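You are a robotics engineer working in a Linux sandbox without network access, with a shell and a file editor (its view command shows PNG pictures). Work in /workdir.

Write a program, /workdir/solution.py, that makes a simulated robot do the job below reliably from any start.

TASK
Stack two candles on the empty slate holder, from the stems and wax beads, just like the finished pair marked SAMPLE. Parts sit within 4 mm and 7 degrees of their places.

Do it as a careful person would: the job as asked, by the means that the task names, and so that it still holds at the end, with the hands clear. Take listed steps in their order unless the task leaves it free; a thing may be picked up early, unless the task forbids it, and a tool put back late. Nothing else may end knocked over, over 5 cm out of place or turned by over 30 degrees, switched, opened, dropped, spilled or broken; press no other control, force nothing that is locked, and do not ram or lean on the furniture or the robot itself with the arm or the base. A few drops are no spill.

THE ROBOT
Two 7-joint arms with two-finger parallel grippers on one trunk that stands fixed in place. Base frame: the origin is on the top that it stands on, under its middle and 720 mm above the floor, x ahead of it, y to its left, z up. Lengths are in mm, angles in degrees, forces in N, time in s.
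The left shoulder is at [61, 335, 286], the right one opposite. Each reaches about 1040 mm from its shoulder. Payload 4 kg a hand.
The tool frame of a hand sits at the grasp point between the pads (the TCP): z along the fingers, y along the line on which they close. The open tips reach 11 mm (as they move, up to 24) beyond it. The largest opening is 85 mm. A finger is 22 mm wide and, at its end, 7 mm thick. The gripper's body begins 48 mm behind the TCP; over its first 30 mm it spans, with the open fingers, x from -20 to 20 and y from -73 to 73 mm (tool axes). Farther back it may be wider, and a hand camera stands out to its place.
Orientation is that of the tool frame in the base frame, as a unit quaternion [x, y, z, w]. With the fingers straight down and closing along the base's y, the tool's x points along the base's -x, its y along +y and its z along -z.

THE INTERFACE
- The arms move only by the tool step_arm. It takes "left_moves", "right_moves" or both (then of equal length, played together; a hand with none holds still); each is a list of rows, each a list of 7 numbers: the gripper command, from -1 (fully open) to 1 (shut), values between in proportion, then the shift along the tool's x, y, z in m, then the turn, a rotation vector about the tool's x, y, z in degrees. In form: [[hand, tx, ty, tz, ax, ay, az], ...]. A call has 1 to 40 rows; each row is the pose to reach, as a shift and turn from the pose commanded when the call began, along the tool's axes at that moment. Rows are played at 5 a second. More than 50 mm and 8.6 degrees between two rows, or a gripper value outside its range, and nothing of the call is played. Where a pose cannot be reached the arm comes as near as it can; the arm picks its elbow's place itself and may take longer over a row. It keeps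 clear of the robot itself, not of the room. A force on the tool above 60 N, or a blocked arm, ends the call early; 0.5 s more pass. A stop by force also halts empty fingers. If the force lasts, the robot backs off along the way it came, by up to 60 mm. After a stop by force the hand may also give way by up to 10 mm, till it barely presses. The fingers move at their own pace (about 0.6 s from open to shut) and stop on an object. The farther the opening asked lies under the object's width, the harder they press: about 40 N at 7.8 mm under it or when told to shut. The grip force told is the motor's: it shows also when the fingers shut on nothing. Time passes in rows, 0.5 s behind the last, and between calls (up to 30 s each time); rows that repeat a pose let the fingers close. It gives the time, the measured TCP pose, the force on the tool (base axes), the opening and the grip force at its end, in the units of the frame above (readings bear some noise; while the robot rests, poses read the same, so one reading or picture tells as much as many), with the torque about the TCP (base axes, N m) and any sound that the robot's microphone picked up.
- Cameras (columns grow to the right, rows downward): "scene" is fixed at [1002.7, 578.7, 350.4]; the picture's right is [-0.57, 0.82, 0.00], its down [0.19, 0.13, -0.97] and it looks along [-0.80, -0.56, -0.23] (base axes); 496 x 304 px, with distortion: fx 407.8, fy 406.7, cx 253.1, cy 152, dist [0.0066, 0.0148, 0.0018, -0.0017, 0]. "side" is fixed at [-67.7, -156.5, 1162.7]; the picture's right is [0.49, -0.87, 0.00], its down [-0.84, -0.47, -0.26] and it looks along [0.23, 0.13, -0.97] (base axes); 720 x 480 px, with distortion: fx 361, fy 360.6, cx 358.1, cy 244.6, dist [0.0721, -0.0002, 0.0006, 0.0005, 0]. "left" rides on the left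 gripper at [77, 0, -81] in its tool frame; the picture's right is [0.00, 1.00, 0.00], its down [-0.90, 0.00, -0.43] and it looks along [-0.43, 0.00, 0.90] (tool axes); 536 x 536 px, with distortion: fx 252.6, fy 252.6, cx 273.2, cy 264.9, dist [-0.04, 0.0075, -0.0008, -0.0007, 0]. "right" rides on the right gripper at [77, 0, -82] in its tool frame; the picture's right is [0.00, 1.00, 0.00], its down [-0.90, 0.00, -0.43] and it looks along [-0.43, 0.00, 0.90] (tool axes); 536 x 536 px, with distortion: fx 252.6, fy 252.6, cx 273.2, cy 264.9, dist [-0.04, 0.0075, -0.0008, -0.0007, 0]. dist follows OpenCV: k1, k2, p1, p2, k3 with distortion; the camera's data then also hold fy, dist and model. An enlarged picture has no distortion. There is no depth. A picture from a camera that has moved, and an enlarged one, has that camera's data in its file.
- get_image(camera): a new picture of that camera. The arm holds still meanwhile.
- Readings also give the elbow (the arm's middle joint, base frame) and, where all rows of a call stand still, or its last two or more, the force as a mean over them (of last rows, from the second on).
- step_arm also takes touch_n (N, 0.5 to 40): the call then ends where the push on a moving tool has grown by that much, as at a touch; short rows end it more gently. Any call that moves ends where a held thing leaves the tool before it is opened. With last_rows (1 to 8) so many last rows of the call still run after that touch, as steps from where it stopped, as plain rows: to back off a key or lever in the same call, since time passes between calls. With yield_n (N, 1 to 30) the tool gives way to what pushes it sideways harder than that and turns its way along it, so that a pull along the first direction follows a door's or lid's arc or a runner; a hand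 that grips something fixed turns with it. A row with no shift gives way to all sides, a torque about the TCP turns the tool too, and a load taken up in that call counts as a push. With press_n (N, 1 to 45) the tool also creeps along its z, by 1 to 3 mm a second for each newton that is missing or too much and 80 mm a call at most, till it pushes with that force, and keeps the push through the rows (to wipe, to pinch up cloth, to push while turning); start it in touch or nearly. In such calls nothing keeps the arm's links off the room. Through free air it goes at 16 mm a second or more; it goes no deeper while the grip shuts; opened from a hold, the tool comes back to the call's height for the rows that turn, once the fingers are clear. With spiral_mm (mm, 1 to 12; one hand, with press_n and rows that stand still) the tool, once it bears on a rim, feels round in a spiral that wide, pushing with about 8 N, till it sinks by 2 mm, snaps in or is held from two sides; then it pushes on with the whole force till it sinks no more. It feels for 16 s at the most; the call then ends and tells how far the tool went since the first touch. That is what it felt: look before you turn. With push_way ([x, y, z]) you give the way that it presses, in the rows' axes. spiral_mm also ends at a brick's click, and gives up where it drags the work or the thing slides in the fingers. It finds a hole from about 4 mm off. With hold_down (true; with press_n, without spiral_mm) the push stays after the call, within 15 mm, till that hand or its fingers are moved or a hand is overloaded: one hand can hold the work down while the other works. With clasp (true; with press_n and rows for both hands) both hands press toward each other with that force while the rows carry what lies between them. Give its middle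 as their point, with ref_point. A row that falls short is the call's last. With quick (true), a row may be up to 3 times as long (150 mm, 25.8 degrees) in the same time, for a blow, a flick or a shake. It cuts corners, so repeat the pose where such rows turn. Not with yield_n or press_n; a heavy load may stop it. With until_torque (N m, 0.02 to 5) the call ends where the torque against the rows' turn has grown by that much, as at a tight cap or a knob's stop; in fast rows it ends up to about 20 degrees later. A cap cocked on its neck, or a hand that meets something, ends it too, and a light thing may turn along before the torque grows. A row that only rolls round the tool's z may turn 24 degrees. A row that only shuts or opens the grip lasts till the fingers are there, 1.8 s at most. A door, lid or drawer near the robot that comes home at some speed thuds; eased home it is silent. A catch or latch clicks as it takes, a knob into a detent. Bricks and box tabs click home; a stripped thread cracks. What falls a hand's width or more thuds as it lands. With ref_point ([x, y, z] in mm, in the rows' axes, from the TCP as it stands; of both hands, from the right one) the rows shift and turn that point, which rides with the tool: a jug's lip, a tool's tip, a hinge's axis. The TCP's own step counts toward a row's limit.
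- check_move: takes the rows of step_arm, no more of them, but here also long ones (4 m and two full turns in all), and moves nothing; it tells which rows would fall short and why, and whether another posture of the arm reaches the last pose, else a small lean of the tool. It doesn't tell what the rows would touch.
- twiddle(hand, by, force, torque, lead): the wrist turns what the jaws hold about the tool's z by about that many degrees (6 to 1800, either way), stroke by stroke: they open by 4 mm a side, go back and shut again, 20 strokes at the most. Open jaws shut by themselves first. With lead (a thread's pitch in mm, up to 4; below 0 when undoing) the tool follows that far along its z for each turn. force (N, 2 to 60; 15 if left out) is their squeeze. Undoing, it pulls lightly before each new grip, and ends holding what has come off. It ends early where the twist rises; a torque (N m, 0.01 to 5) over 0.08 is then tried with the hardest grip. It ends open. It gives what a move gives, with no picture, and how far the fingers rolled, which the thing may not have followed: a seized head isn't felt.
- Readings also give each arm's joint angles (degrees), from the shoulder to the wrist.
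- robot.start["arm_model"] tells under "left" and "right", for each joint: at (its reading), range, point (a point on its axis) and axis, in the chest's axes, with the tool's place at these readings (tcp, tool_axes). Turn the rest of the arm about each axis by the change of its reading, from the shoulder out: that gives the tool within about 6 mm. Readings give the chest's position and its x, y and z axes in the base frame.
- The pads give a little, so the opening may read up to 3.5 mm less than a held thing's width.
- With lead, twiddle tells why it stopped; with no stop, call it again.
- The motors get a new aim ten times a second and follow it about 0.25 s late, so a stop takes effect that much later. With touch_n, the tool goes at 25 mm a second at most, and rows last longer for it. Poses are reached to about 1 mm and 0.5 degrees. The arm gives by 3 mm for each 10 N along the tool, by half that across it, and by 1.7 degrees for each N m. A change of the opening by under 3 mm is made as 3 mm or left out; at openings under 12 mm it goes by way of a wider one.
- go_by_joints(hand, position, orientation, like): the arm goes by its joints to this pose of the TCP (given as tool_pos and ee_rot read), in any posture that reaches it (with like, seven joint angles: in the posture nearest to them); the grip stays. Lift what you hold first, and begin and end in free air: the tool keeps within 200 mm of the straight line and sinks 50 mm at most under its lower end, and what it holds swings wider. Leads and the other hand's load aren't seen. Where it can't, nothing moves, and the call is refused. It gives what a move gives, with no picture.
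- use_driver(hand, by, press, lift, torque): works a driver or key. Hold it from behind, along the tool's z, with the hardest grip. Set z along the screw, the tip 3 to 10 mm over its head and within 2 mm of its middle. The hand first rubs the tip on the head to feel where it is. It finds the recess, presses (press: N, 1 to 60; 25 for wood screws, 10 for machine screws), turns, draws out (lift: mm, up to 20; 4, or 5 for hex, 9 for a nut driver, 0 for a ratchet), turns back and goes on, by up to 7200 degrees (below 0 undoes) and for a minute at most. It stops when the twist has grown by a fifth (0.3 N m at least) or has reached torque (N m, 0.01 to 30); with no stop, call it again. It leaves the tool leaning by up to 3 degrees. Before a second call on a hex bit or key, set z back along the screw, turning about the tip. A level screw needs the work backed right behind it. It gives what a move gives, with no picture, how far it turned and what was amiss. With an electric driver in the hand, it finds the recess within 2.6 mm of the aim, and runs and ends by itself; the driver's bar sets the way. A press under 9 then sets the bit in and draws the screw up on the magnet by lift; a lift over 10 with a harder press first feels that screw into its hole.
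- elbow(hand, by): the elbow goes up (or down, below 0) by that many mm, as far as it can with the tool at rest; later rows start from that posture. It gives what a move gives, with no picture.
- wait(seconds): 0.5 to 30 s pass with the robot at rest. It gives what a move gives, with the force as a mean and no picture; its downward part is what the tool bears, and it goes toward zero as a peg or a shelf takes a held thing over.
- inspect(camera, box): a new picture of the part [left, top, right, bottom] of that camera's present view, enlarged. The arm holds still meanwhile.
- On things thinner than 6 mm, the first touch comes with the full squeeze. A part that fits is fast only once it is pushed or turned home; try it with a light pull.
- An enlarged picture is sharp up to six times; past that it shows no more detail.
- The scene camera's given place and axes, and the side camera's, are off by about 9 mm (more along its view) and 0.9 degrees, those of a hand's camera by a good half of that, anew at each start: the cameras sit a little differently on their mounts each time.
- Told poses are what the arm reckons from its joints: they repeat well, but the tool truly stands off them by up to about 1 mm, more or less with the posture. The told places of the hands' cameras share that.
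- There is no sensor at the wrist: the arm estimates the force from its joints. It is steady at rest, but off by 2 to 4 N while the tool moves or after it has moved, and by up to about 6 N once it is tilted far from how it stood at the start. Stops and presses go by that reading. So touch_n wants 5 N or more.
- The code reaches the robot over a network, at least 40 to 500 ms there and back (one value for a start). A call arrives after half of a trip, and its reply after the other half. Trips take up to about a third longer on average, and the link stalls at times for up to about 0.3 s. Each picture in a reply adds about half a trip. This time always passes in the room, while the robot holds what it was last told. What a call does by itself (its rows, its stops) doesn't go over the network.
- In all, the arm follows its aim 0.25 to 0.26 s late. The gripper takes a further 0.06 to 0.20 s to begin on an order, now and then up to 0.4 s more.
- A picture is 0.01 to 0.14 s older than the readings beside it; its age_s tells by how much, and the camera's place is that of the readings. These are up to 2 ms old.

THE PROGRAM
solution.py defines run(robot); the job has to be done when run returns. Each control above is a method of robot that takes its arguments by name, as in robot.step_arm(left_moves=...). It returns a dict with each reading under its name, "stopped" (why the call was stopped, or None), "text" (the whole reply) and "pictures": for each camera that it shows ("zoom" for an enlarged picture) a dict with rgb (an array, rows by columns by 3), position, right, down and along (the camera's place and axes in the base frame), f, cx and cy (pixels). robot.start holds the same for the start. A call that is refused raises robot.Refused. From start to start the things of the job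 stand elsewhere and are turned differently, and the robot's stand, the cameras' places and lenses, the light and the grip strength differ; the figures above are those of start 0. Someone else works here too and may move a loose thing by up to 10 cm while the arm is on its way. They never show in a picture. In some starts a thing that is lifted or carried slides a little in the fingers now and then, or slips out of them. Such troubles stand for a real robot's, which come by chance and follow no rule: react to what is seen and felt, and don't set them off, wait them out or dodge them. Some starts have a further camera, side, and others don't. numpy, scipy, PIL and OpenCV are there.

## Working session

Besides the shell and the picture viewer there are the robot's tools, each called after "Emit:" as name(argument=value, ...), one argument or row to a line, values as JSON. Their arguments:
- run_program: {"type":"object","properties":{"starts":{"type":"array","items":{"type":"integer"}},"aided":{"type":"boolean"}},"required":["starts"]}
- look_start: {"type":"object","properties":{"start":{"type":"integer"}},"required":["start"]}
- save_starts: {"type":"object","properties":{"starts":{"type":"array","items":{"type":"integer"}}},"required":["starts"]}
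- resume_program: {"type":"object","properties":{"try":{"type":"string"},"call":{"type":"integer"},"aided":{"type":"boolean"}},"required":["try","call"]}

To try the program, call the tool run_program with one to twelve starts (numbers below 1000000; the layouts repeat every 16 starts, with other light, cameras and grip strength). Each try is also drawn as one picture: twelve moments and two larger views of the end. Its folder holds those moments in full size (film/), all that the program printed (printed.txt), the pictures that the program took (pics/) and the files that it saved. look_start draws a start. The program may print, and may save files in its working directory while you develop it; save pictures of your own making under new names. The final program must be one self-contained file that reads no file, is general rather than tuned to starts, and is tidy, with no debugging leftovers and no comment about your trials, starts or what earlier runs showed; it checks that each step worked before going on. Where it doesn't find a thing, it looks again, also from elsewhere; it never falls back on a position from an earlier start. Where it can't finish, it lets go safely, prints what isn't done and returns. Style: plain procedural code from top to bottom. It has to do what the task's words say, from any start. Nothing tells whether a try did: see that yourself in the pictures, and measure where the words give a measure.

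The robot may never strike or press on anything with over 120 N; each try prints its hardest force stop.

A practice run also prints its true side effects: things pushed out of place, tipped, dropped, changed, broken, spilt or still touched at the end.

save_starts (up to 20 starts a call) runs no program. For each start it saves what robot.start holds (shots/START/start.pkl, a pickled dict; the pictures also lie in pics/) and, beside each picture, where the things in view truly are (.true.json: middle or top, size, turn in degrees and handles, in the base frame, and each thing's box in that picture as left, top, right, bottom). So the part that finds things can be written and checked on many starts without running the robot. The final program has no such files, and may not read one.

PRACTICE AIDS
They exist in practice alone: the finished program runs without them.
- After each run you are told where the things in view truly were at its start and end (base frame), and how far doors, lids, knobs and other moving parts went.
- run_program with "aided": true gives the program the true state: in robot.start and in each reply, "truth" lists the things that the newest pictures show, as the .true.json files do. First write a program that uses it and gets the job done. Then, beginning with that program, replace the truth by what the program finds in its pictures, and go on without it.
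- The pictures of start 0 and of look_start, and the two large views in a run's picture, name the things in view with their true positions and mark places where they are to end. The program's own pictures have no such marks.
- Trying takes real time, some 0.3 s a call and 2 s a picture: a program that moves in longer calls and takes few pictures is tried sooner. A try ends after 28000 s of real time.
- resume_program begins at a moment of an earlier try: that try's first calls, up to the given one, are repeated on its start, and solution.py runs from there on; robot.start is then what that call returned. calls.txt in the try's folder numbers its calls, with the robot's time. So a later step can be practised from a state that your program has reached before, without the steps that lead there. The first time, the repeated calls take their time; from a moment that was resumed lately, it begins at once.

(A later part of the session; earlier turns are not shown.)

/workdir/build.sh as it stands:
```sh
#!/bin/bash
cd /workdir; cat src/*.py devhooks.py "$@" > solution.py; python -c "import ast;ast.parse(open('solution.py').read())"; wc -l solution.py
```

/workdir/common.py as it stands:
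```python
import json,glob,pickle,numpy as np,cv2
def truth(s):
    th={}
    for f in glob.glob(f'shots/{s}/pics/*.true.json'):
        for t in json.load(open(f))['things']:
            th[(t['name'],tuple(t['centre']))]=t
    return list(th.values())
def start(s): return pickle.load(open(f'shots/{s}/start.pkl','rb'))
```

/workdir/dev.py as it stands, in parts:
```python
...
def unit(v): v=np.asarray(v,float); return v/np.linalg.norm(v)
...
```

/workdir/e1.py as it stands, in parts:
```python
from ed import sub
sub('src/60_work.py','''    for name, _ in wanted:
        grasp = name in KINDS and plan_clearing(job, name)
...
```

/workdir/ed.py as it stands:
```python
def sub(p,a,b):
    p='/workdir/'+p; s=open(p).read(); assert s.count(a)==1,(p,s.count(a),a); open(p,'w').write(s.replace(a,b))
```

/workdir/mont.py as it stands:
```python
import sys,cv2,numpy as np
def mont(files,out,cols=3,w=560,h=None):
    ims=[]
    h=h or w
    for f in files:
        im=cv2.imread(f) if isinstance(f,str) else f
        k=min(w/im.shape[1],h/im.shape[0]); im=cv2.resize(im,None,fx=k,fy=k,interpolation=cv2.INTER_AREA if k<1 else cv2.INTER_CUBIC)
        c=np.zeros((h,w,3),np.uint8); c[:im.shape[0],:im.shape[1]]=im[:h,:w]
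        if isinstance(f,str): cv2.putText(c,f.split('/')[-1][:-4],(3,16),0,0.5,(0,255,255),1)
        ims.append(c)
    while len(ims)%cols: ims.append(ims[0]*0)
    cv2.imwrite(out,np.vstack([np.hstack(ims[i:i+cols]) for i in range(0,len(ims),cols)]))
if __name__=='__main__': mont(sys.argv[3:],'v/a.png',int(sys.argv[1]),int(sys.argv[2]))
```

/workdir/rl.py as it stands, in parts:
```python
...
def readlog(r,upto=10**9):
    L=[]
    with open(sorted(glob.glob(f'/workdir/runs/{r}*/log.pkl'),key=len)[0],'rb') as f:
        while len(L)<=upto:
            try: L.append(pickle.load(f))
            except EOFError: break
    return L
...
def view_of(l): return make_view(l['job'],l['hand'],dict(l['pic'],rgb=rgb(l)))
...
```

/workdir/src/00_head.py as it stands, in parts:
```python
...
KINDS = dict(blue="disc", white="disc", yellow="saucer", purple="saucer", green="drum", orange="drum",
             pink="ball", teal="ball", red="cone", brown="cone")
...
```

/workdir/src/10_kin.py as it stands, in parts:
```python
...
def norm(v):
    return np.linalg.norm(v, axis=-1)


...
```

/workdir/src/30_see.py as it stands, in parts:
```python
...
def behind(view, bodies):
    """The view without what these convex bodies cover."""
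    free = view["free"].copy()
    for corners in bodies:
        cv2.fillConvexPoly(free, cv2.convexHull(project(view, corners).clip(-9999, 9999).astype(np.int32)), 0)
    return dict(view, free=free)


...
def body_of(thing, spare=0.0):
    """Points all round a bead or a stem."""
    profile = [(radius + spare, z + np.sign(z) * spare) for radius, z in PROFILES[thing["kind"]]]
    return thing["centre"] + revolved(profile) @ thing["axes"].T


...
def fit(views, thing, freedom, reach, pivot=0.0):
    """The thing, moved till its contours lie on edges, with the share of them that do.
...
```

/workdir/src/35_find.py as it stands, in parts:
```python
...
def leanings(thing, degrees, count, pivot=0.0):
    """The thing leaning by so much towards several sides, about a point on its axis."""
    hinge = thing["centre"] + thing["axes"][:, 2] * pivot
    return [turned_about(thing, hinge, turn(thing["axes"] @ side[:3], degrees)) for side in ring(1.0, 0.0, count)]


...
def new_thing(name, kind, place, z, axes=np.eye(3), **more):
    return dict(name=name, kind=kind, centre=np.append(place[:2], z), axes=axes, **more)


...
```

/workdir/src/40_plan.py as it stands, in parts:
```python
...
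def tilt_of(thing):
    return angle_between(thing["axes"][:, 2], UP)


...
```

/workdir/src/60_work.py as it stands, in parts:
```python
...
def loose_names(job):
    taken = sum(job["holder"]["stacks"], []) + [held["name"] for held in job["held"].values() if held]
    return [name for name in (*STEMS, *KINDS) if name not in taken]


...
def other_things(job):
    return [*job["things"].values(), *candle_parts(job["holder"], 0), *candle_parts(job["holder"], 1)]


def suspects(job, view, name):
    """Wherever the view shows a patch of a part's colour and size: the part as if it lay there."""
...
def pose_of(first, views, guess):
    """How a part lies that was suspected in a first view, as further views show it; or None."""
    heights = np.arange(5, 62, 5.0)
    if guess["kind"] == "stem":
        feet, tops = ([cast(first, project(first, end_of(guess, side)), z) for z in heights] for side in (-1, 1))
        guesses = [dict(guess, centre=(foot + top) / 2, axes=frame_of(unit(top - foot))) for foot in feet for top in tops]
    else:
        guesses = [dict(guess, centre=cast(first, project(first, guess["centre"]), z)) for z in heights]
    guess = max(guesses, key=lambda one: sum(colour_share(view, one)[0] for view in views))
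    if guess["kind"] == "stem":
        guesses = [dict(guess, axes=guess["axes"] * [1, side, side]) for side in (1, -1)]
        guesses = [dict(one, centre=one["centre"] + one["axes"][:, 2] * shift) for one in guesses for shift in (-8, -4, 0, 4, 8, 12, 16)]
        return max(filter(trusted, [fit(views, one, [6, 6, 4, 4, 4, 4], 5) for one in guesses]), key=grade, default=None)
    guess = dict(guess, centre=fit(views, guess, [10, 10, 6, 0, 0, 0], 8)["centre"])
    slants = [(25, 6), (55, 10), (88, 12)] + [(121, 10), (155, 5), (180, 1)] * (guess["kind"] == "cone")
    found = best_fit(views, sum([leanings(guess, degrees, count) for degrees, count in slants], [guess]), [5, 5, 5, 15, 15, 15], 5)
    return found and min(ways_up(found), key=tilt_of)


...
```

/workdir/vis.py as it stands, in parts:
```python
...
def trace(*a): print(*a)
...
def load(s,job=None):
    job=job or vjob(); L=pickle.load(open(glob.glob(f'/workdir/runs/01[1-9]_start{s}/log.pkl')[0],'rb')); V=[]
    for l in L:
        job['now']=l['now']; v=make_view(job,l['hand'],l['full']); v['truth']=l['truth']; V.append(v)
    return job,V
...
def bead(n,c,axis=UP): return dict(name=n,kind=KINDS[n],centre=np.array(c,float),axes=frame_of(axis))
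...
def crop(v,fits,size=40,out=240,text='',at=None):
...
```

```bash
cd /workdir && cat src/36_sample.py src/50_survey.py; cat devhooks.py; cat rl.py; cat ev.py
```

```text
# ---------------------------------------------------------------- reading the sample

def bead_shown(views, name, feet):
    """How clearly the slanted views show a bead's rim in its colour, for each of the places of its foot."""
    profile, height = np.array(PROFILES[KINDS[name]]), SIZES[KINDS[name]][1]
    levels = np.linspace(-4, 4, 3) - 5 * (KINDS[name] in ("drum", "cone"))
    radii, shares = np.interp(levels, profile[:, 1], profile[:, 0]), [np.zeros(len(feet))] * 2
    for view in views:
        way = view["eye"] - feet.mean(0)
        if angle_between(way, UP) > 27:
            sides = turn(UP, np.array([-50.0, -25, 0, 25, 50, -90, 90])) @ unit(way * [1, 1, 0])
            points = sides[:, None] * (radii + np.array([0, 0, 0, 0, 0, 5, 5])[:, None])[..., None] + UP * (levels[:, None] + height / 2)
            like = sample(likeness(view, name + " flank") * view["free"], project(view, feet[:, None] + points.reshape(-1, 3)))
            shares.append(np.maximum(like[:, :15].mean(1) - like[:, 15:].mean(1), 0))
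    return np.sort(shares, 0)[-2:].mean(0)


def stack_readings(views, place):
    """For each set of beads that fills a stem: its worth, order, place and weakest bead, for a candle near a place."""
    steps = np.arange(-15, 16, 3.0)
    feet = np.append(place, SOCKET_TOP) + np.stack(np.meshgrid(steps, steps, [0]), -1).reshape(-1, 3)
    total = sum(SIZES[kind][1] for kind in KINDS.values())
    shown, readings = {}, {}
    layer = {frozenset(): (np.zeros(len(feet)), np.ones(len(feet)), np.zeros((len(feet), 0), str))}
    while layer:
        higher = {}
        for names, (worth, weakest, order) in layer.items():
            z = stack_height(names)
            if z >= total - STACK_ROOM:
                k = worth.argmax()
                readings[names] = dict(worth=worth[k], weakest=weakest[k], order=list(map(str, order[k])), place=feet[k, :2])
            for name in set(KINDS) - names:
                if z + SIZES[KINDS[name]][1] > STACK_ROOM:
                    continue
                if (name, z) not in shown:
                    shown[name, z] = bead_shown(views, name, feet + UP * z)
                new = (worth + np.sqrt(shown[name, z]), np.minimum(weakest, shown[name, z]), np.column_stack([order, [name] * len(feet)]))
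                old = higher.get(names | {name}, new)
                better = new[0] > old[0]
                higher[names | {name}] = tuple(np.where(better, a.T, b.T).T for a, b in zip(new, old))
        layer = higher
    return readings


def stack_height(names):
    return sum(SIZES[KINDS[name]][1] for name in names)


def read_pair(views, places):
    """The two candles, among the places, that together show every bead once."""
    readings = [stack_readings(views, place) for place in places]
    pairs = [(one[names], two[frozenset(KINDS) - names]) for k, one in enumerate(readings) for two in readings[:k] for names in one]
    pairs = [pair for pair in pairs if abs(norm(pair[0]["place"] - pair[1]["place"]) - 2 * SOCKET_X) < 25]
    return max(pairs, key=lambda pair: pair[0]["worth"] + pair[1]["worth"], default=None)


# ---------------------------------------------------------------- surveying the table

def sight_all(job, views):
    """For each bead and the holder, the views that agree on where it is."""
    for view in views:
        if "things" not in view:
            found = [spot_bead(job, view, name) for name in KINDS] + spot_slabs(job, [view], "holder", 1, stacks=[[], []])
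            view["things"] = {thing["name"]: dict(thing, pixel=project(view, thing["centre"]), ends=project(view, sockets_of(thing)))
                              for thing in found if thing}
        for thing in view["things"].values():
            thing["centre"] = cast(view, thing["pixel"], thing["centre"][2])
    return {name: agreeing([(view, view["things"][name]) for view in views
                            if name in view["things"] and not by_sample(job, view, view["things"][name]["centre"])])
            for name in [*KINDS, "holder"]}


def calibrate_on(job, views):
    sightings, groups = [], sight_all(job, views)
    for name in KINDS:
        sightings += [(view, name, bead["pixel"], SIZES[bead["kind"]][1] / 2 + 3, 6) for view, bead in groups[name]]
    for view, holder in groups["holder"]:
        ends = holder["ends"][::1 if holder["axes"][:, 0] @ groups["holder"][0][1]["axes"][:, 0] > 0 else -1]
        sightings += [(view, "socket %d" % k, pixel, SOCKET_TOP, 0.7) for k, pixel in enumerate(ends)]
    if sightings:
        calibrate(job, sightings)
    for view in views:
        set_mount(view, job["mount_error"][view["hand"]])


def read_sample(views):
    """The sample's two candles with their orders and places, or an empty list."""
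    pair = read_pair(views, spot_columns(views, [name for name in KINDS if name != "white"], 0.22, 12, 5, 0.05)) or []
    for candle in pair:
        name = candle["order"][-1]
        top = new_thing(name, KINDS[name], candle["place"], SOCKET_TOP + stack_height(candle["order"]) - SIZES[KINDS[name]][1] / 2)
        if shown(views, top):
            candle["place"] = fit(shown(views, top), top, [15, 15, 0.5, 0, 0, 0], 12)["centre"][:2]
    return list(pair)


def look_at(job, target, distance, heading, slant, hands=HANDS):
    """A list with a view of the target from about this heading and slant; empty where no hand can get one."""
    plans = [(*plan_view(job, hand, np.array(target, float), distance, heading, slant), hand) for hand in hands]
    for worth, posture, hand in sorted(plans, key=lambda plan: -plan[0]):
        if worth > -9 and park(job, other(hand)) and travel(job, hand, posture):
            return [take_view(job, hand)]
    return []


def sweep_aims(turned):
    """The sweep over the table, with its headings turned by so much."""
    return [(target, distance, heading + turned, slant) for _, target, distance, heading, slant in SWEEP]


def map_table(job, views):
    """Enters all that the views agree on, and gives the places that need another look (None if unknown)."""
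    groups, doubts = sight_all(job, views), []
    for name, group in groups.items():
        if len(group) < 2:
            doubts.append(group[0][1]["centre"] if group else None)
        if group:
            guesses = sorted((thing for _, thing in group), key=tilt_of)
            freedom = [20, 20, 1, 0, 0, 5] if name == "holder" else [20, 20, 4, 6, 6, 0]
            job["things"][name] = best_fit([view for view, _ in group], guesses[:3], freedom, 7) or guesses[0]
    job["holder"] = job["things"].pop("holder", None)
    job["boards"] = spot_slabs(job, views, "board", 2, blocks=[])
    stems = spot_stems(views)[:2]
    for name, stem in zip(STEMS, stems):
        job["things"][name] = dict(stem, name=name)
        for board in job["boards"]:
            if over(board, BOARD, stem["centre"]):
                block = new_thing("block", "block", stem["centre"], 0, board["axes"])
                board["blocks"] = [seen_from(block, board["centre"], board["axes"])]
    return doubts + [None] * (4 - len(stems) - len(job["boards"]))


def survey(job):
    """Looks the table over till the sample is read and every part is found; tells whether they are."""
    views = [view for hand, *aim in SWEEP for view in look_at(job, *aim, hands=[hand])]
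    for turned in (70, -70, 180, None):
        calibrate_on(job, views)
        job["sample"] = read_sample(views)
        doubts = map_table(job, views)
        aims = [(place, 330, heading, 14) for place in doubts if place is not None for heading in (0, 120, 240)]
        unclear = [candle["place"] for candle in job["sample"] if candle["weakest"] < 0.1]
        if turned is None or not (doubts or unclear or not job["sample"]):
            break
        aims += [([*place, 90], 330, heading + turned / 3, 52) for place in unclear for heading in (130, 190)]
        if not job["sample"] or any(place is None for place in doubts):
            aims += sweep_aims(turned)
        views += [view for aim in aims for view in look_at(job, *aim)]
    if not (job["sample"] and job["holder"]) or min(candle["weakest"] for candle in job["sample"]) < 0.03:
        return False
    one, two = (candle["place"] for candle in job["sample"])
    line = [*(one + two) / 2, heading_of(two - one)]
    job["fixtures"] = [[*line, *SLATE, 4, 0, SLATE_TOP], [*line, SOCKET_X, 0, 38, 0, CANDLE_TOP + 3]]
    job["things"] = {name: at_rest(job, thing, UP) for name, thing in job["things"].items()}
    clutter, job["bare"] = spot_clutter(views, FRAME_BLOCKS + obstacles(job) + ground(job)[1:])
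    job["fixtures"] += clutter
    candles = job["sample"][::1 if job["holder"]["axes"][:2, 0] @ (two - one) > 0 else -1]
    job["orders"] = [candle["order"] for candle in candles]
    return True


# ---- development hooks (not part of the final program)
import pickle, time, copy
_LOG = None
def _fmt(a):
    if isinstance(a, dict) and "centre" in a:
        t = [x for x in _TRUTH if x["name"].startswith("wax stem" if a["kind"] == "stem" else a["name"])]
        t = min(t, key=lambda x: norm(np.array(x["centre"]) - a["centre"])) if t else None
        return "<%s t%.1f%s %s>" % (np.round(a["centre"], 1).tolist(), tilt_of(a), " err%s t%d" % (np.round(a["centre"] - t["centre"], 1).tolist(), t["tilt"]) if t else "",
                                     "/".join("%.2f" % a[k] for k in ("seen", "outer", "inner", "colour") if k in a))
    if isinstance(a, np.ndarray): return str(np.round(a, 1).tolist())
    if isinstance(a, float): return "%.1f" % a
    return str(a)[:110]
_TRUTH = []; _N = [0, 0, 0.0]
def trace(*a):
    with open("trace.txt", "a") as f: print("[%d|%d|%.0f]" % tuple(_N), *map(_fmt, a), file=f)
_call = call
def call(job, name, **arguments):
    global _LOG, _TRUTH
    _N[0] += 1
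    reply = _call(job, name, **arguments)
    _N[2] = job["now"]["time_s"]
    if name in ("get_image", "inspect"):
        _LOG = _LOG or open("log.pkl", "wb")
        pic = dict(reply["pictures"]["zoom" if name == "inspect" else arguments["camera"]]); pic["rgb"] = cv2.imencode(".png", np.asarray(pic["rgb"]))[1]
        _TRUTH = reply.get("truth") or (_TRUTH if name == "inspect" else [])
        state = {k: v for k, v in job.items() if k not in ("robot", "bare")}; state["now"] = {k: v for k, v in job["now"].items() if k not in ("pictures", "truth")}
        pickle.dump(dict(name=name, hand=arguments["camera"], pic=pic, truth=_TRUTH, job=state, call=_N[0]), _LOG); _LOG.flush(); _N[1] += 1
    return reply

_run = run
def run(robot):
    _run(robot)
    T = {}
    for cam in ("scene",):
        for t in robot.get_image(camera=cam).get("truth") or []: T[(t["name"], tuple(t["centre"]))] = t
    H = [t for t in T.values() if "holder" in t["name"]]
    if H:
        S = np.array(H[0]["centre"][:2]) + np.outer([-58, 58], turn(UP, H[0]["yaw"])[:2, 0])
        parts = [t for t in T.values() if "wax" in t["name"]]
        print("TRUTH n", len(parts), "worst off %.1f" % max(norm(S - t["centre"][:2]).min() for t in parts), "tilt", max(t["tilt"] for t in parts), "z", sorted(int(t["centre"][2]) for t in parts))
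exec(open('/workdir/vis.py').read())
def readlog(r,upto=10**9):
    L=[]
    with open(sorted(glob.glob(f'/workdir/runs/{r}*/log.pkl'),key=len)[0],'rb') as f:
        while len(L)<=upto:
            try: L.append(pickle.load(f))
            except EOFError: break
    return L
def rgb(l): return cv2.imdecode(l['pic']['rgb'],1)
def view_of(l): return make_view(l['job'],l['hand'],dict(l['pic'],rgb=rgb(l)))
def show(L,idx,cols=4,w=440):
    ims=[]
    for i in idx:
        im=rgb(L[i])[...,::-1].copy(); cv2.putText(im,'%d call %d'%(i,L[i]['call']),(4,20),0,0.7,(0,255,255),2); ims.append(im)
    mont(ims,'/workdir/v/a.png',cols,w)
if __name__=='__main__' and sys.argv[0].endswith('rl.py'):
    idx=[i for a in sys.argv[2:] for i in (range(int(a.split('-')[0]),int(a.split('-')[1])+1) if '-' in a else [int(a)])]
    show(readlog(sys.argv[1],max(idx)),idx,4 if len(idx)>6 or len(idx)==4 else min(3,len(idx)),400)
import sys,glob,re,os
for d in sorted(glob.glob(f'/workdir/runs/{sys.argv[1]}*')):
    if not os.path.exists(d+'/trace.txt'): continue
    out=[]
    for l in open(d+'/trace.txt'):
        l=l.rstrip(); odd=any(k in l for k in ('moved','refused','off course','measured None','in hand None','stem None','check None','!'))
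        for m in re.finditer(r't([\d.]+) err\[([^\]]*)\] t(\d+)',l):
            e=[float(x) for x in m[2].split(',')]
            if (e[0]**2+e[1]**2)**.5>2.8 or abs(e[2])>3 or abs(float(m[1])-int(m[3]))>3.5: odd=True
        m=re.search(r'lowered (\S+)',l)
        if m and not -3<float(m[1])<7: odd=True
        if 'down' in l and 'stopped' in l: odd=True
        m=re.search(r'held ([\d.]+)',l)
        if m and float(m[1])<6: odd=True
        if odd: out.append(l[:215])
    print('==',os.path.basename(d),len(out)); print('\n'.join(out[:int(sys.argv[2]) if len(sys.argv)>2 else 12]))
```

```bash
cd /workdir && ./build.sh && cat vis.py && ls runs | tail -8 && grep -n "" runs/043_start11/trace.txt | sed -n '/^\([0-9]*\):\[6[6-9]/,$p' | cut -c1-230 | head -40
```

```text
1856 solution.py
import sys,time,pickle,glob,os
for f in sorted(glob.glob('/workdir/src/[0-8]*.py')): exec(compile(open(f).read(),f,'exec'))
from common import *
from mont import mont
np.set_printoptions(suppress=True,linewidth=200,precision=2)
def trace(*a): print(*a)
def vjob(): return dict(gain=dict(left=np.ones(3),right=np.ones(3)),mount_error=dict(left=np.zeros(6),right=np.zeros(6)))
def load(s,job=None):
    job=job or vjob(); L=pickle.load(open(glob.glob(f'/workdir/runs/01[1-9]_start{s}/log.pkl')[0],'rb')); V=[]
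    for l in L:
        job['now']=l['now']; v=make_view(job,l['hand'],l['full']); v['truth']=l['truth']; V.append(v)
    return job,V
def bgr(v):
    return (cv2.cvtColor(v['lab'],cv2.COLOR_Lab2BGR)*1.5*255).clip(0,255).astype(np.uint8)
def bead(n,c,axis=UP): return dict(name=n,kind=KINDS[n],centre=np.array(c,float),axes=frame_of(axis))
def tilt(f): return float(angle_between(f['axes'][:,2],UP))
def crop(v,fits,size=40,out=240,text='',at=None):
    fits=fits if isinstance(fits,list) else [fits]; at=fits[0]['centre'] if at is None else at
    c=project(v,at); w=size*v['f']/((at-v['eye'])@v['axes'][:,2]); k=out/2/w
    M=np.array([[k,0,out/2-k*c[0]],[0,k,out/2-k*c[1]]]); im=cv2.warpAffine((bgr(v)*(0.8+0.2*v['free'][...,None])).astype(np.uint8),M,(out,out),flags=cv2.INTER_CUBIC)
    for f in fits:
      for e,colour in contours(f,(v['eye']-f['centre'])@f['axes'],v['f']/((f['centre']-v['eye'])@v['axes'][:,2])>2.6):
        for p in project(v,f['centre']+e[:,:3]@f['axes'].T):
            q=(M@[*p,1]*16).astype(int); cv2.circle(im,q,9,(255,0,255) if f['name'] not in('purple','pink') else (0,255,255),-1,cv2.LINE_AA,4)
    cv2.putText(im,text,(2,12),0,0.42,(255,255,255),1); return im
def load_aided(r):
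    job=vjob(); L=pickle.load(open(f'/workdir/runs/{r}/log.pkl','rb'))
    for l in L:
        c=l['full']; A=np.column_stack([c['right'],c['down'],c['along']])
        import dev
        R=A@dev.CAM_R.T; n=l['name']; w=10 if 'stem' in n else 2*SIZES[KINDS[n]][0]
        job['now']={l['hand']+'_tool_pos':c['position']-R@dev.CAM_P,l['hand']+'_ee_rot':Rotation.from_matrix(R).as_quat(),l['hand']+'_opening':w+(0 if l['tag'] in('held','above','lost') else 13)}
        l['v']=make_view(job,l['hand'],c); l['z']=make_view(job,l['hand'],l['zoom'])
    return L
def truths(V):
    T={}
    for v in V:
        for t in v['truth']: T[t['name'].split()[0] if 'stem' not in t['name'] else 'stem%d'%(t['centre'][0]>0)]=t
    return T
042_start44
042_start45
042_start46
042_start52
043_start11
043_start13
043_start2
043_start7
140:[661|154|1595]    down [0.2, -0.4, 0.5] None
141:[662|154|1597]    weak 38.9 0.0
142:[665|154|1602]    held 35.2 force 2.1 asked 34.0
143:[670|154|1625] ! set down brown [54.9, -152.8, 14.5] [-0.1, -0.3, 1.5]
144:[698|163|1677] ! examined <[60.0, -152.5, 15.0] t0.0 err[3.0, -3.5, 1.0] t120 >
145:[748|172|1791] ! examined <[-407.5, -332.5, 15.0] t0.0 err[-464.5, -183.5, 1.0] t120 >
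146:[770|179|1833] ! examined <[-165.0, -287.5, 15.0] t0.0 err[-222.0, -138.5, 1.0] t120 >
147:[790|186|1879] ! examined <[707.5, 232.5, 15.0] t0.0 err[650.5, 381.5, 1.0] t120 >
148:[811|193|1934] ! examined <[400.0, -92.5, 15.0] t0.0 err[343.0, 56.5, 1.0] t120 >
149:[832|200|1990] ! examined <[312.5, -180.0, 15.0] t0.0 err[255.5, -31.0, 1.0] t120 >
150:[850|207|2042] ! examined <[145.0, -347.5, 15.0] t0.0 err[88.0, -198.5, 1.0] t120 >
151:[878|216|2122] ! examined <[290.0, 157.5, 15.0] t0.0 err[233.0, 306.5, 1.0] t120 >
152:[918|227|2218] ! examined <[5.0, -487.5, 15.0] t0.0 err[-52.0, -338.5, 1.0] t120 >
```

```bash
cd /workdir && python rl.py 043_start11 154-162
```

```text
(no output)
```

View /workdir/v/a.png

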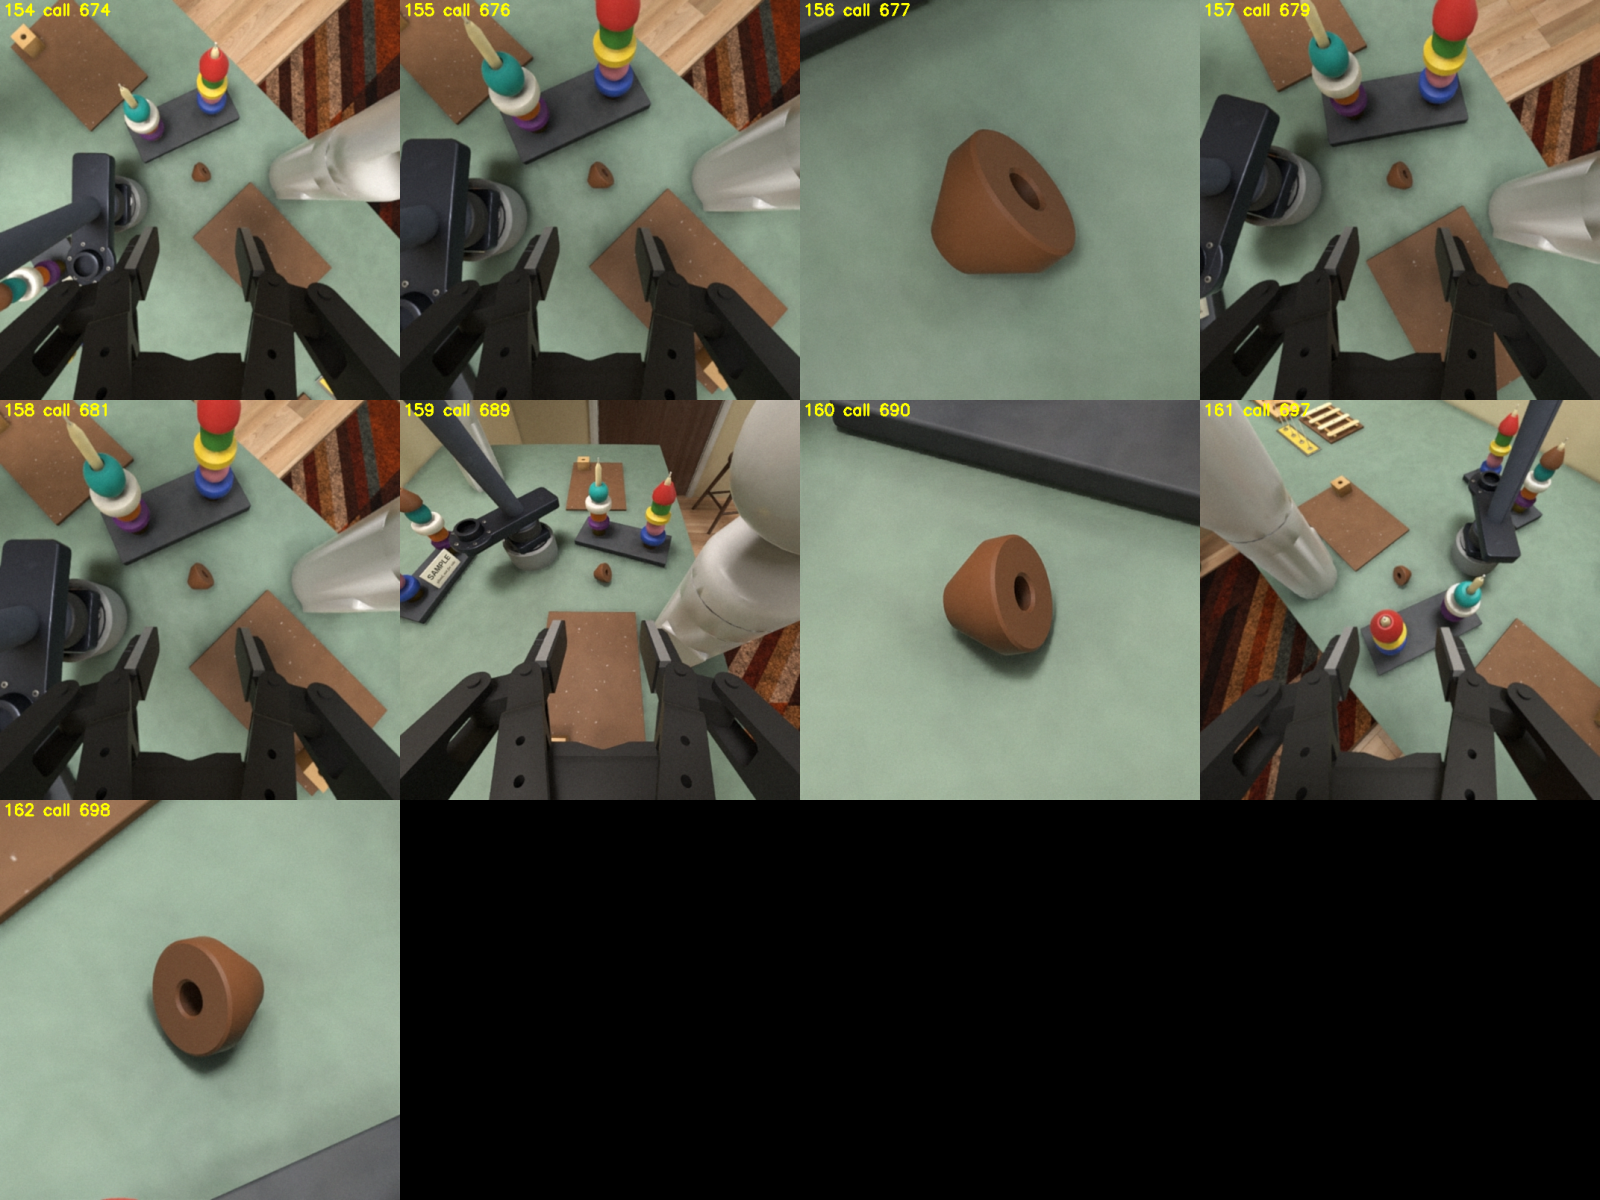

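```bash
cd /workdir && cat > t33.py <<'E'
exec(open('/workdir/rl.py').read())
L=readlog('043_start11',200)
for i in list(range(154,166))+[170,180,190,199]:
    for t in L[i]['truth']:
        if t['name'].startswith('brown'): print(i,L[i]['job']['now']['time_s'],t['centre'],t['tilt'],t.get('yaw'))
first=view_of(L[154]); views=[dict(view_of(L[i]),slack=1.0) for i in (156,160,162)]
g=new_thing('brown','cone',[60,-152.5],15)
t=time.time(); f=pose_of(first,views,g); print(f, time.time()-t)
for v in views:
    f=pose_of(first,[v],g); print(f and (f['centre'],f['axes'][:,2],f['seen'],f['outer'],f['inner'],f['colour']))
E
python t33.py
```

```text
154 1631.8 [57.0, -149.0, 14.0] 120 -154.0
155 1634.1 [57.0, -149.0, 14.0] 120 -154.0
156 1634.1 [57.0, -149.0, 14.0] 120 -154.0
157 1636.2 [57.0, -149.0, 14.0] 120 -154.0
158 1638.2 [57.0, -149.0, 14.0] 120 -154.0
159 1654.6 [57.0, -149.0, 14.0] 120 -154.0
160 1654.6 [57.0, -149.0, 14.0] 120 -154.0
161 1677.2 [57.0, -149.0, 14.0] 120 -154.0
162 1677.2 [57.0, -149.0, 14.0] 120 -154.0
163 1702.9 [57.0, -149.0, 14.0] 120 -154.0
164 1718.7 [57.0, -149.0, 14.0] 120 -154.0
165 1718.7 [57.0, -149.0, 14.0] 120 -154.0
170 1789.2 [57.0, -149.0, 14.0] 120 -154.0
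180 1855.6 [57.0, -149.0, 14.0] 120 -154.0
190 1915.3 [57.0, -149.0, 14.0] 120 -154.0
199 1989.8 [57.0, -149.0, 14.0] 120 -154.0
None 2.526954412460327
(array([  55.63, -149.94,   19.41]), array([-0.65,  0.73,  0.19]), np.float64(1.0), np.float64(0.7222222222222222), np.float64(0.7222222222222222), np.float32(0.8570004))
(array([  55.31, -152.77,   18.62]), array([-0.45,  0.72, -0.53]), np.float64(1.0), np.float64(0.9027777777777778), np.float64(0.6956521739130435), np.float32(0.8028373))
(array([  61.42, -148.2 ,   21.37]), array([-0.49,  0.69, -0.53]), np.float64(1.0), np.float64(0.8611111111111112), np.float64(0.6847826086956522), np.float32(0.7819161))
```

```bash
cd /workdir && cat > t33.py <<'E'
exec(open('/workdir/rl.py').read())
L=readlog('043_start11',165)
first=view_of(L[154]); views=[dict(view_of(L[i]),slack=1.0) for i in (156,160,162)]
print([v['hand'] for v in views],[v['eye'] for v in views], L[160]['job']['mount_error'])
g=new_thing('brown','cone',[60,-152.5],15)
_b=best_fit
def best_fit(views,guesses,freedom,reach,pivot=0.0):
    print('start',guesses[0]['centre'])
    fs=sorted([fit(views,g,freedom,reach,pivot) for g in guesses],key=grade)[::-1]
    for f in fs[:5]: print(f['centre'],f['axes'][:,2],f['seen'],f['outer'],f['inner'],f['colour'])
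    return fs[0]
f=pose_of(first,views,g)
ims=[crop(v,f,30,400) for v in views]
for s in (1.0,2.5):
  f=fit([dict(v,slack=s) for v in views],bead('brown',[57,-149,15],unit([-0.47,0.7,-0.53])),[5,5,5,15,15,15],5); print(f['centre'],f['axes'][:,2],f['seen'],f['outer'],f['inner'],f['colour'])
ims+=[crop(v,f,30,400) for v in views]
mont(ims,'v/a.png',3,400)
E
python t33.py
```

```text
['left', 'right', 'left'] [array([   6.46, -158.27,  266.55]), array([ -93.95, -307.74,  309.32]), array([ 232.92, -148.12,  339.61])] {'left': array([ 4.98,  0.02,  2.14,  0.21,  0.19, -0.81]), 'right': array([ 0.98,  3.57,  3.94,  0.03,  0.23, -0.15])}
start [  60.6 -155.6   24.8]
[  55.3  -152.27   17.87] [-0.46  0.72 -0.52] 1.0 0.5555555555555556 0.4927536231884058 0.72307444
[  58.11 -156.59   14.96] [-0.3  -0.91  0.28] 1.0 0.3472222222222222 0.22826086956521738 0.74339956
[  62.4  -151.08   17.59] [0.55 0.29 0.78] 1.0 0.4027777777777778 0.12953367875647667 0.7676629
[  59.25 -155.63   24.65] [-0.06 -0.34  0.94] 1.0 0.35648148148148145 0.17391304347826086 0.72768164
[  57.79 -156.03   21.55] [-0.35 -0.56  0.75] 1.0 0.3333333333333333 0.18213058419243985 0.74490714
[  57.3  -149.2    14.11] [-0.47  0.71 -0.52] 1.0 0.8240740740740741 0.5869565217391305 0.8000805
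[  57.75 -148.37   15.27] [-0.47  0.71 -0.52] 1.0 0.7962962962962963 0.6268115942028986 0.8133869
```

View /workdir/v/a.png

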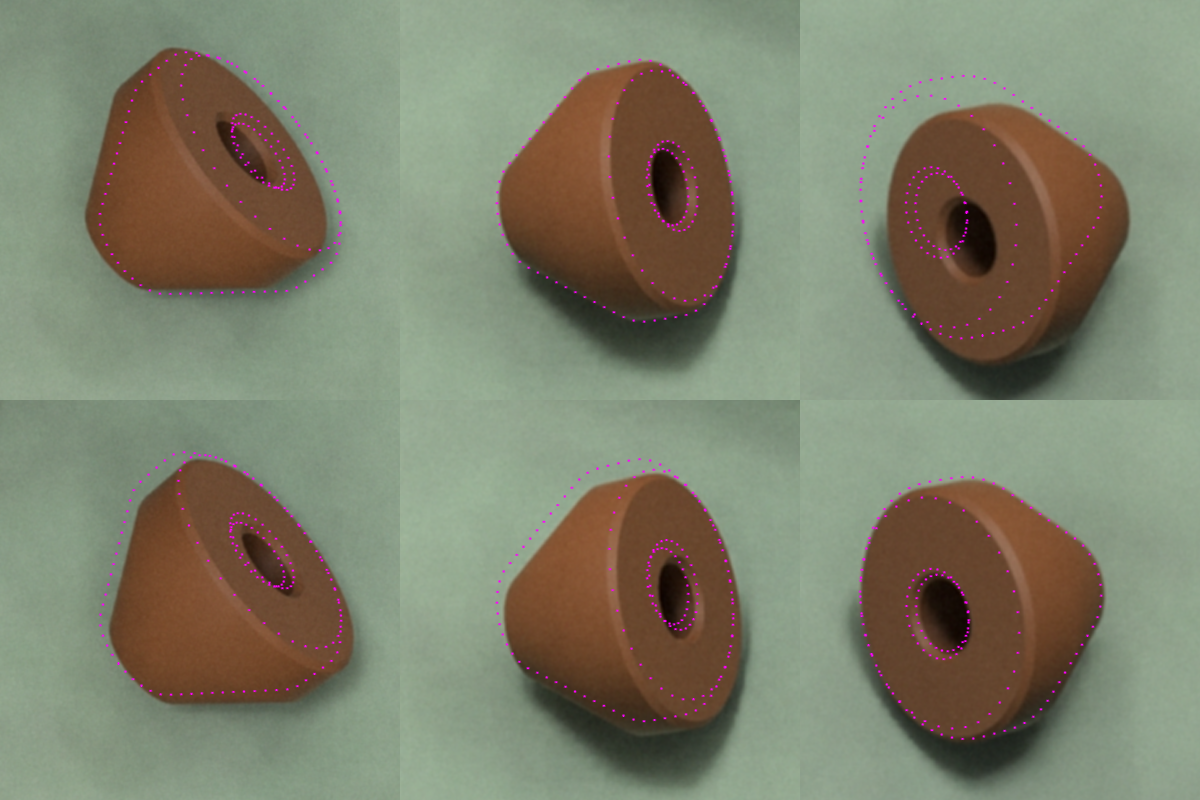

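```bash
cd /workdir && cat > t34.py <<'E'
# collect all recorded examinations into exam/*.pkl
exec(open('/workdir/rl.py').read())
import re
os.makedirs('exam',exist_ok=True)
for d in sorted(glob.glob('runs/0[2-4]*')):
    if not os.path.exists(d+'/trace.txt') or not os.path.exists(d+'/log.pkl'): continue
    lines=[l for l in open(d+'/trace.txt') if '! examined' in l]
    if not lines: continue
    try: L=readlog(os.path.basename(d))
    except Exception as e: print(d,e); continue
    for l in lines:
        n=int(l.split('|')[1]); c=np.array(eval(re.search(r'<(\[[^\]]*\])',l)[1]))
        if c[2]!=15 or n>len(L): continue
        zs=[];first=None
        for j in range(n-1,max(n-14,0),-1):
            if L[j]['name']=='inspect': zs.append(j); continue
            if len(zs)<2: continue
            job=L[j]['job']; names=[x for x in KINDS if x in loose_names(job) and x not in job['things']]
            v=view_of(L[j])
            for name in names:
                if any(norm(g['centre']-c)<0.1 for g in suspects(job,v,name)) and (j+1 not in zs): first=j; nm=name
            if first is not None: break
        if first is None: print('no first',d,l[:80]); continue
        T=[t for j in range(first,n) for t in L[j]['truth'] if t['name'].startswith(nm)]
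        pickle.dump(dict(first=L[first],zooms=[L[j] for j in zs[:3][::-1]],name=nm,c=c,truth=T[-1] if T else None,ok=l.count('<')>1),open('exam/%s_%d.pkl'%(os.path.basename(d),n),'wb'))
print(len(glob.glob('exam/*')))
E
python t34.py; du -sh exam
```

```text
73
103M	exam
```

```bash
cd /workdir && cat > t35.py <<'E'
exec(open('/workdir/rl.py').read())
from multiprocessing import Pool
def one(fn):
    e=pickle.load(open(fn,'rb')); first=view_of(e['first']); job=e['first']['job']; place=e['c']
    views=[]
    for z in e['zooms']:
        v=view_of(z); nearer=[t for t in other_things(job) if norm(t['centre']-v['eye'])<norm(place-v['eye'])]
        views.append(behind(dict(v,slack=1.0),[body_of(t) for t in nearer]))
    out=[]; rng=np.random.default_rng(0); t0=time.time()
    T=e['truth']; real=T and norm(np.array(T['centre'])-place)<40
    for k in range(3 if real else 1):
        f=pose_of(first,views,new_thing(e['name'],KINDS[e['name']],place+(k>0)*rng.normal(size=3)*3,15))
        out.append('-' if not f else ('ok' if real and norm(f['centre']-T['centre'])<3 and abs(min(tilt_of(f),180-tilt_of(f))-min(T['tilt'],180-T['tilt']))<6 else 'BAD %s t%.0f %.2f/%.2f'%(f['centre']-(T['centre'] if T else 0),tilt_of(f),f['outer'],f['inner'])))
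    return fn[5:-4],e['name'],bool(real),T and T['tilt'],out,round((time.time()-t0)/len(out),1)
cv2.setNumThreads(1)
R=Pool(3).map(one,sorted(glob.glob('exam/*')))
for r in R:
    if r[4] not in (['ok']*3,['-']): print(*r)
print(len(R),'real',sum(r[2] for r in R),'ok',sum(r[4].count('ok') for r in R),'time',np.mean([r[5] for r in R]))
E
nproc; python t35.py
```

```text
2
027_start12_140 brown True 112 ['ok', 'ok', '-'] 4.4
027_start12_75 red False 0 ['BAD [ -27.94 -119.32  223.84] t0 0.84/0.93'] 4.3
027_start15_93 pink False None ['BAD [-255.15 -233.53   13.96] t0 1.00/0.95'] 0.3
028_start24_33 blue False None ['BAD [541.28 204.17   6.25] t0 0.98/0.90'] 0.3
028_start25_30 blue False None ['BAD [414.77 166.02  13.12] t0 0.98/0.89'] 0.3
028_start26_47 green False None ['BAD [247.85 176.17  15.41] t25 1.00/0.87'] 0.3
028_start26_61 red False None ['BAD [ 64.89 -49.78  17.06] t1 0.82/0.96'] 4.6
028_start27_37 pink False None ['BAD [ -74.83 -306.1    18.  ] t0 1.00/0.95'] 0.3
028_start29_67 white False None ['BAD [319.06 129.87  13.44] t0 0.92/0.93'] 0.4
040_start31_61 purple False None ['BAD [  -8.17 -108.84    8.8 ] t1 0.91/0.89'] 0.2
040_start40_59 green False None ['BAD [190.47  90.87  11.48] t0 0.98/0.89'] 0.4
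041_start37_64 orange False None ['BAD [155.14 148.39   9.94] t0 0.99/0.93'] 0.3
041_start41_44 yellow False None ['BAD [203.   -68.49  25.87] t0 0.99/0.85'] 0.2
042_start52_77 teal False None ['BAD [-219.45  114.46   17.79] t64 1.00/1.00'] 1.1
043_start11_163 brown True 120 ['-', '-', 'ok'] 2.5
73 real 52 ok 153 time 1.6027397260273974
```

```bash
cd /workdir && python - <<'E'
from ed import sub
sub('src/60_work.py','''    found = best_fit(views, sum([leanings(guess, degrees, count) for degrees, count in slants], [guess]), [5, 5, 5, 15, 15, 15], 5)
    return found''','''    guesses, freedom = sum([leanings(guess, degrees, count) for degrees, count in slants], [guess]), [5, 5, 5, 15, 15, 15]
    found = best_fit(views, guesses, freedom, 5)
    if not found:
        nearest = sorted((fit(views, one, freedom, 8) for one in guesses), key=grade, reverse=True)[:4]
        found = best_fit(views, nearest, freedom, 8)
    return found''')
E
python t35.py | grep -v None
```

```text
027_start12_75 red False 0 ['BAD [ -27.94 -119.32  223.84] t0 0.84/0.93'] 4.5
73 real 52 ok 156 time 2.171232876712329
```

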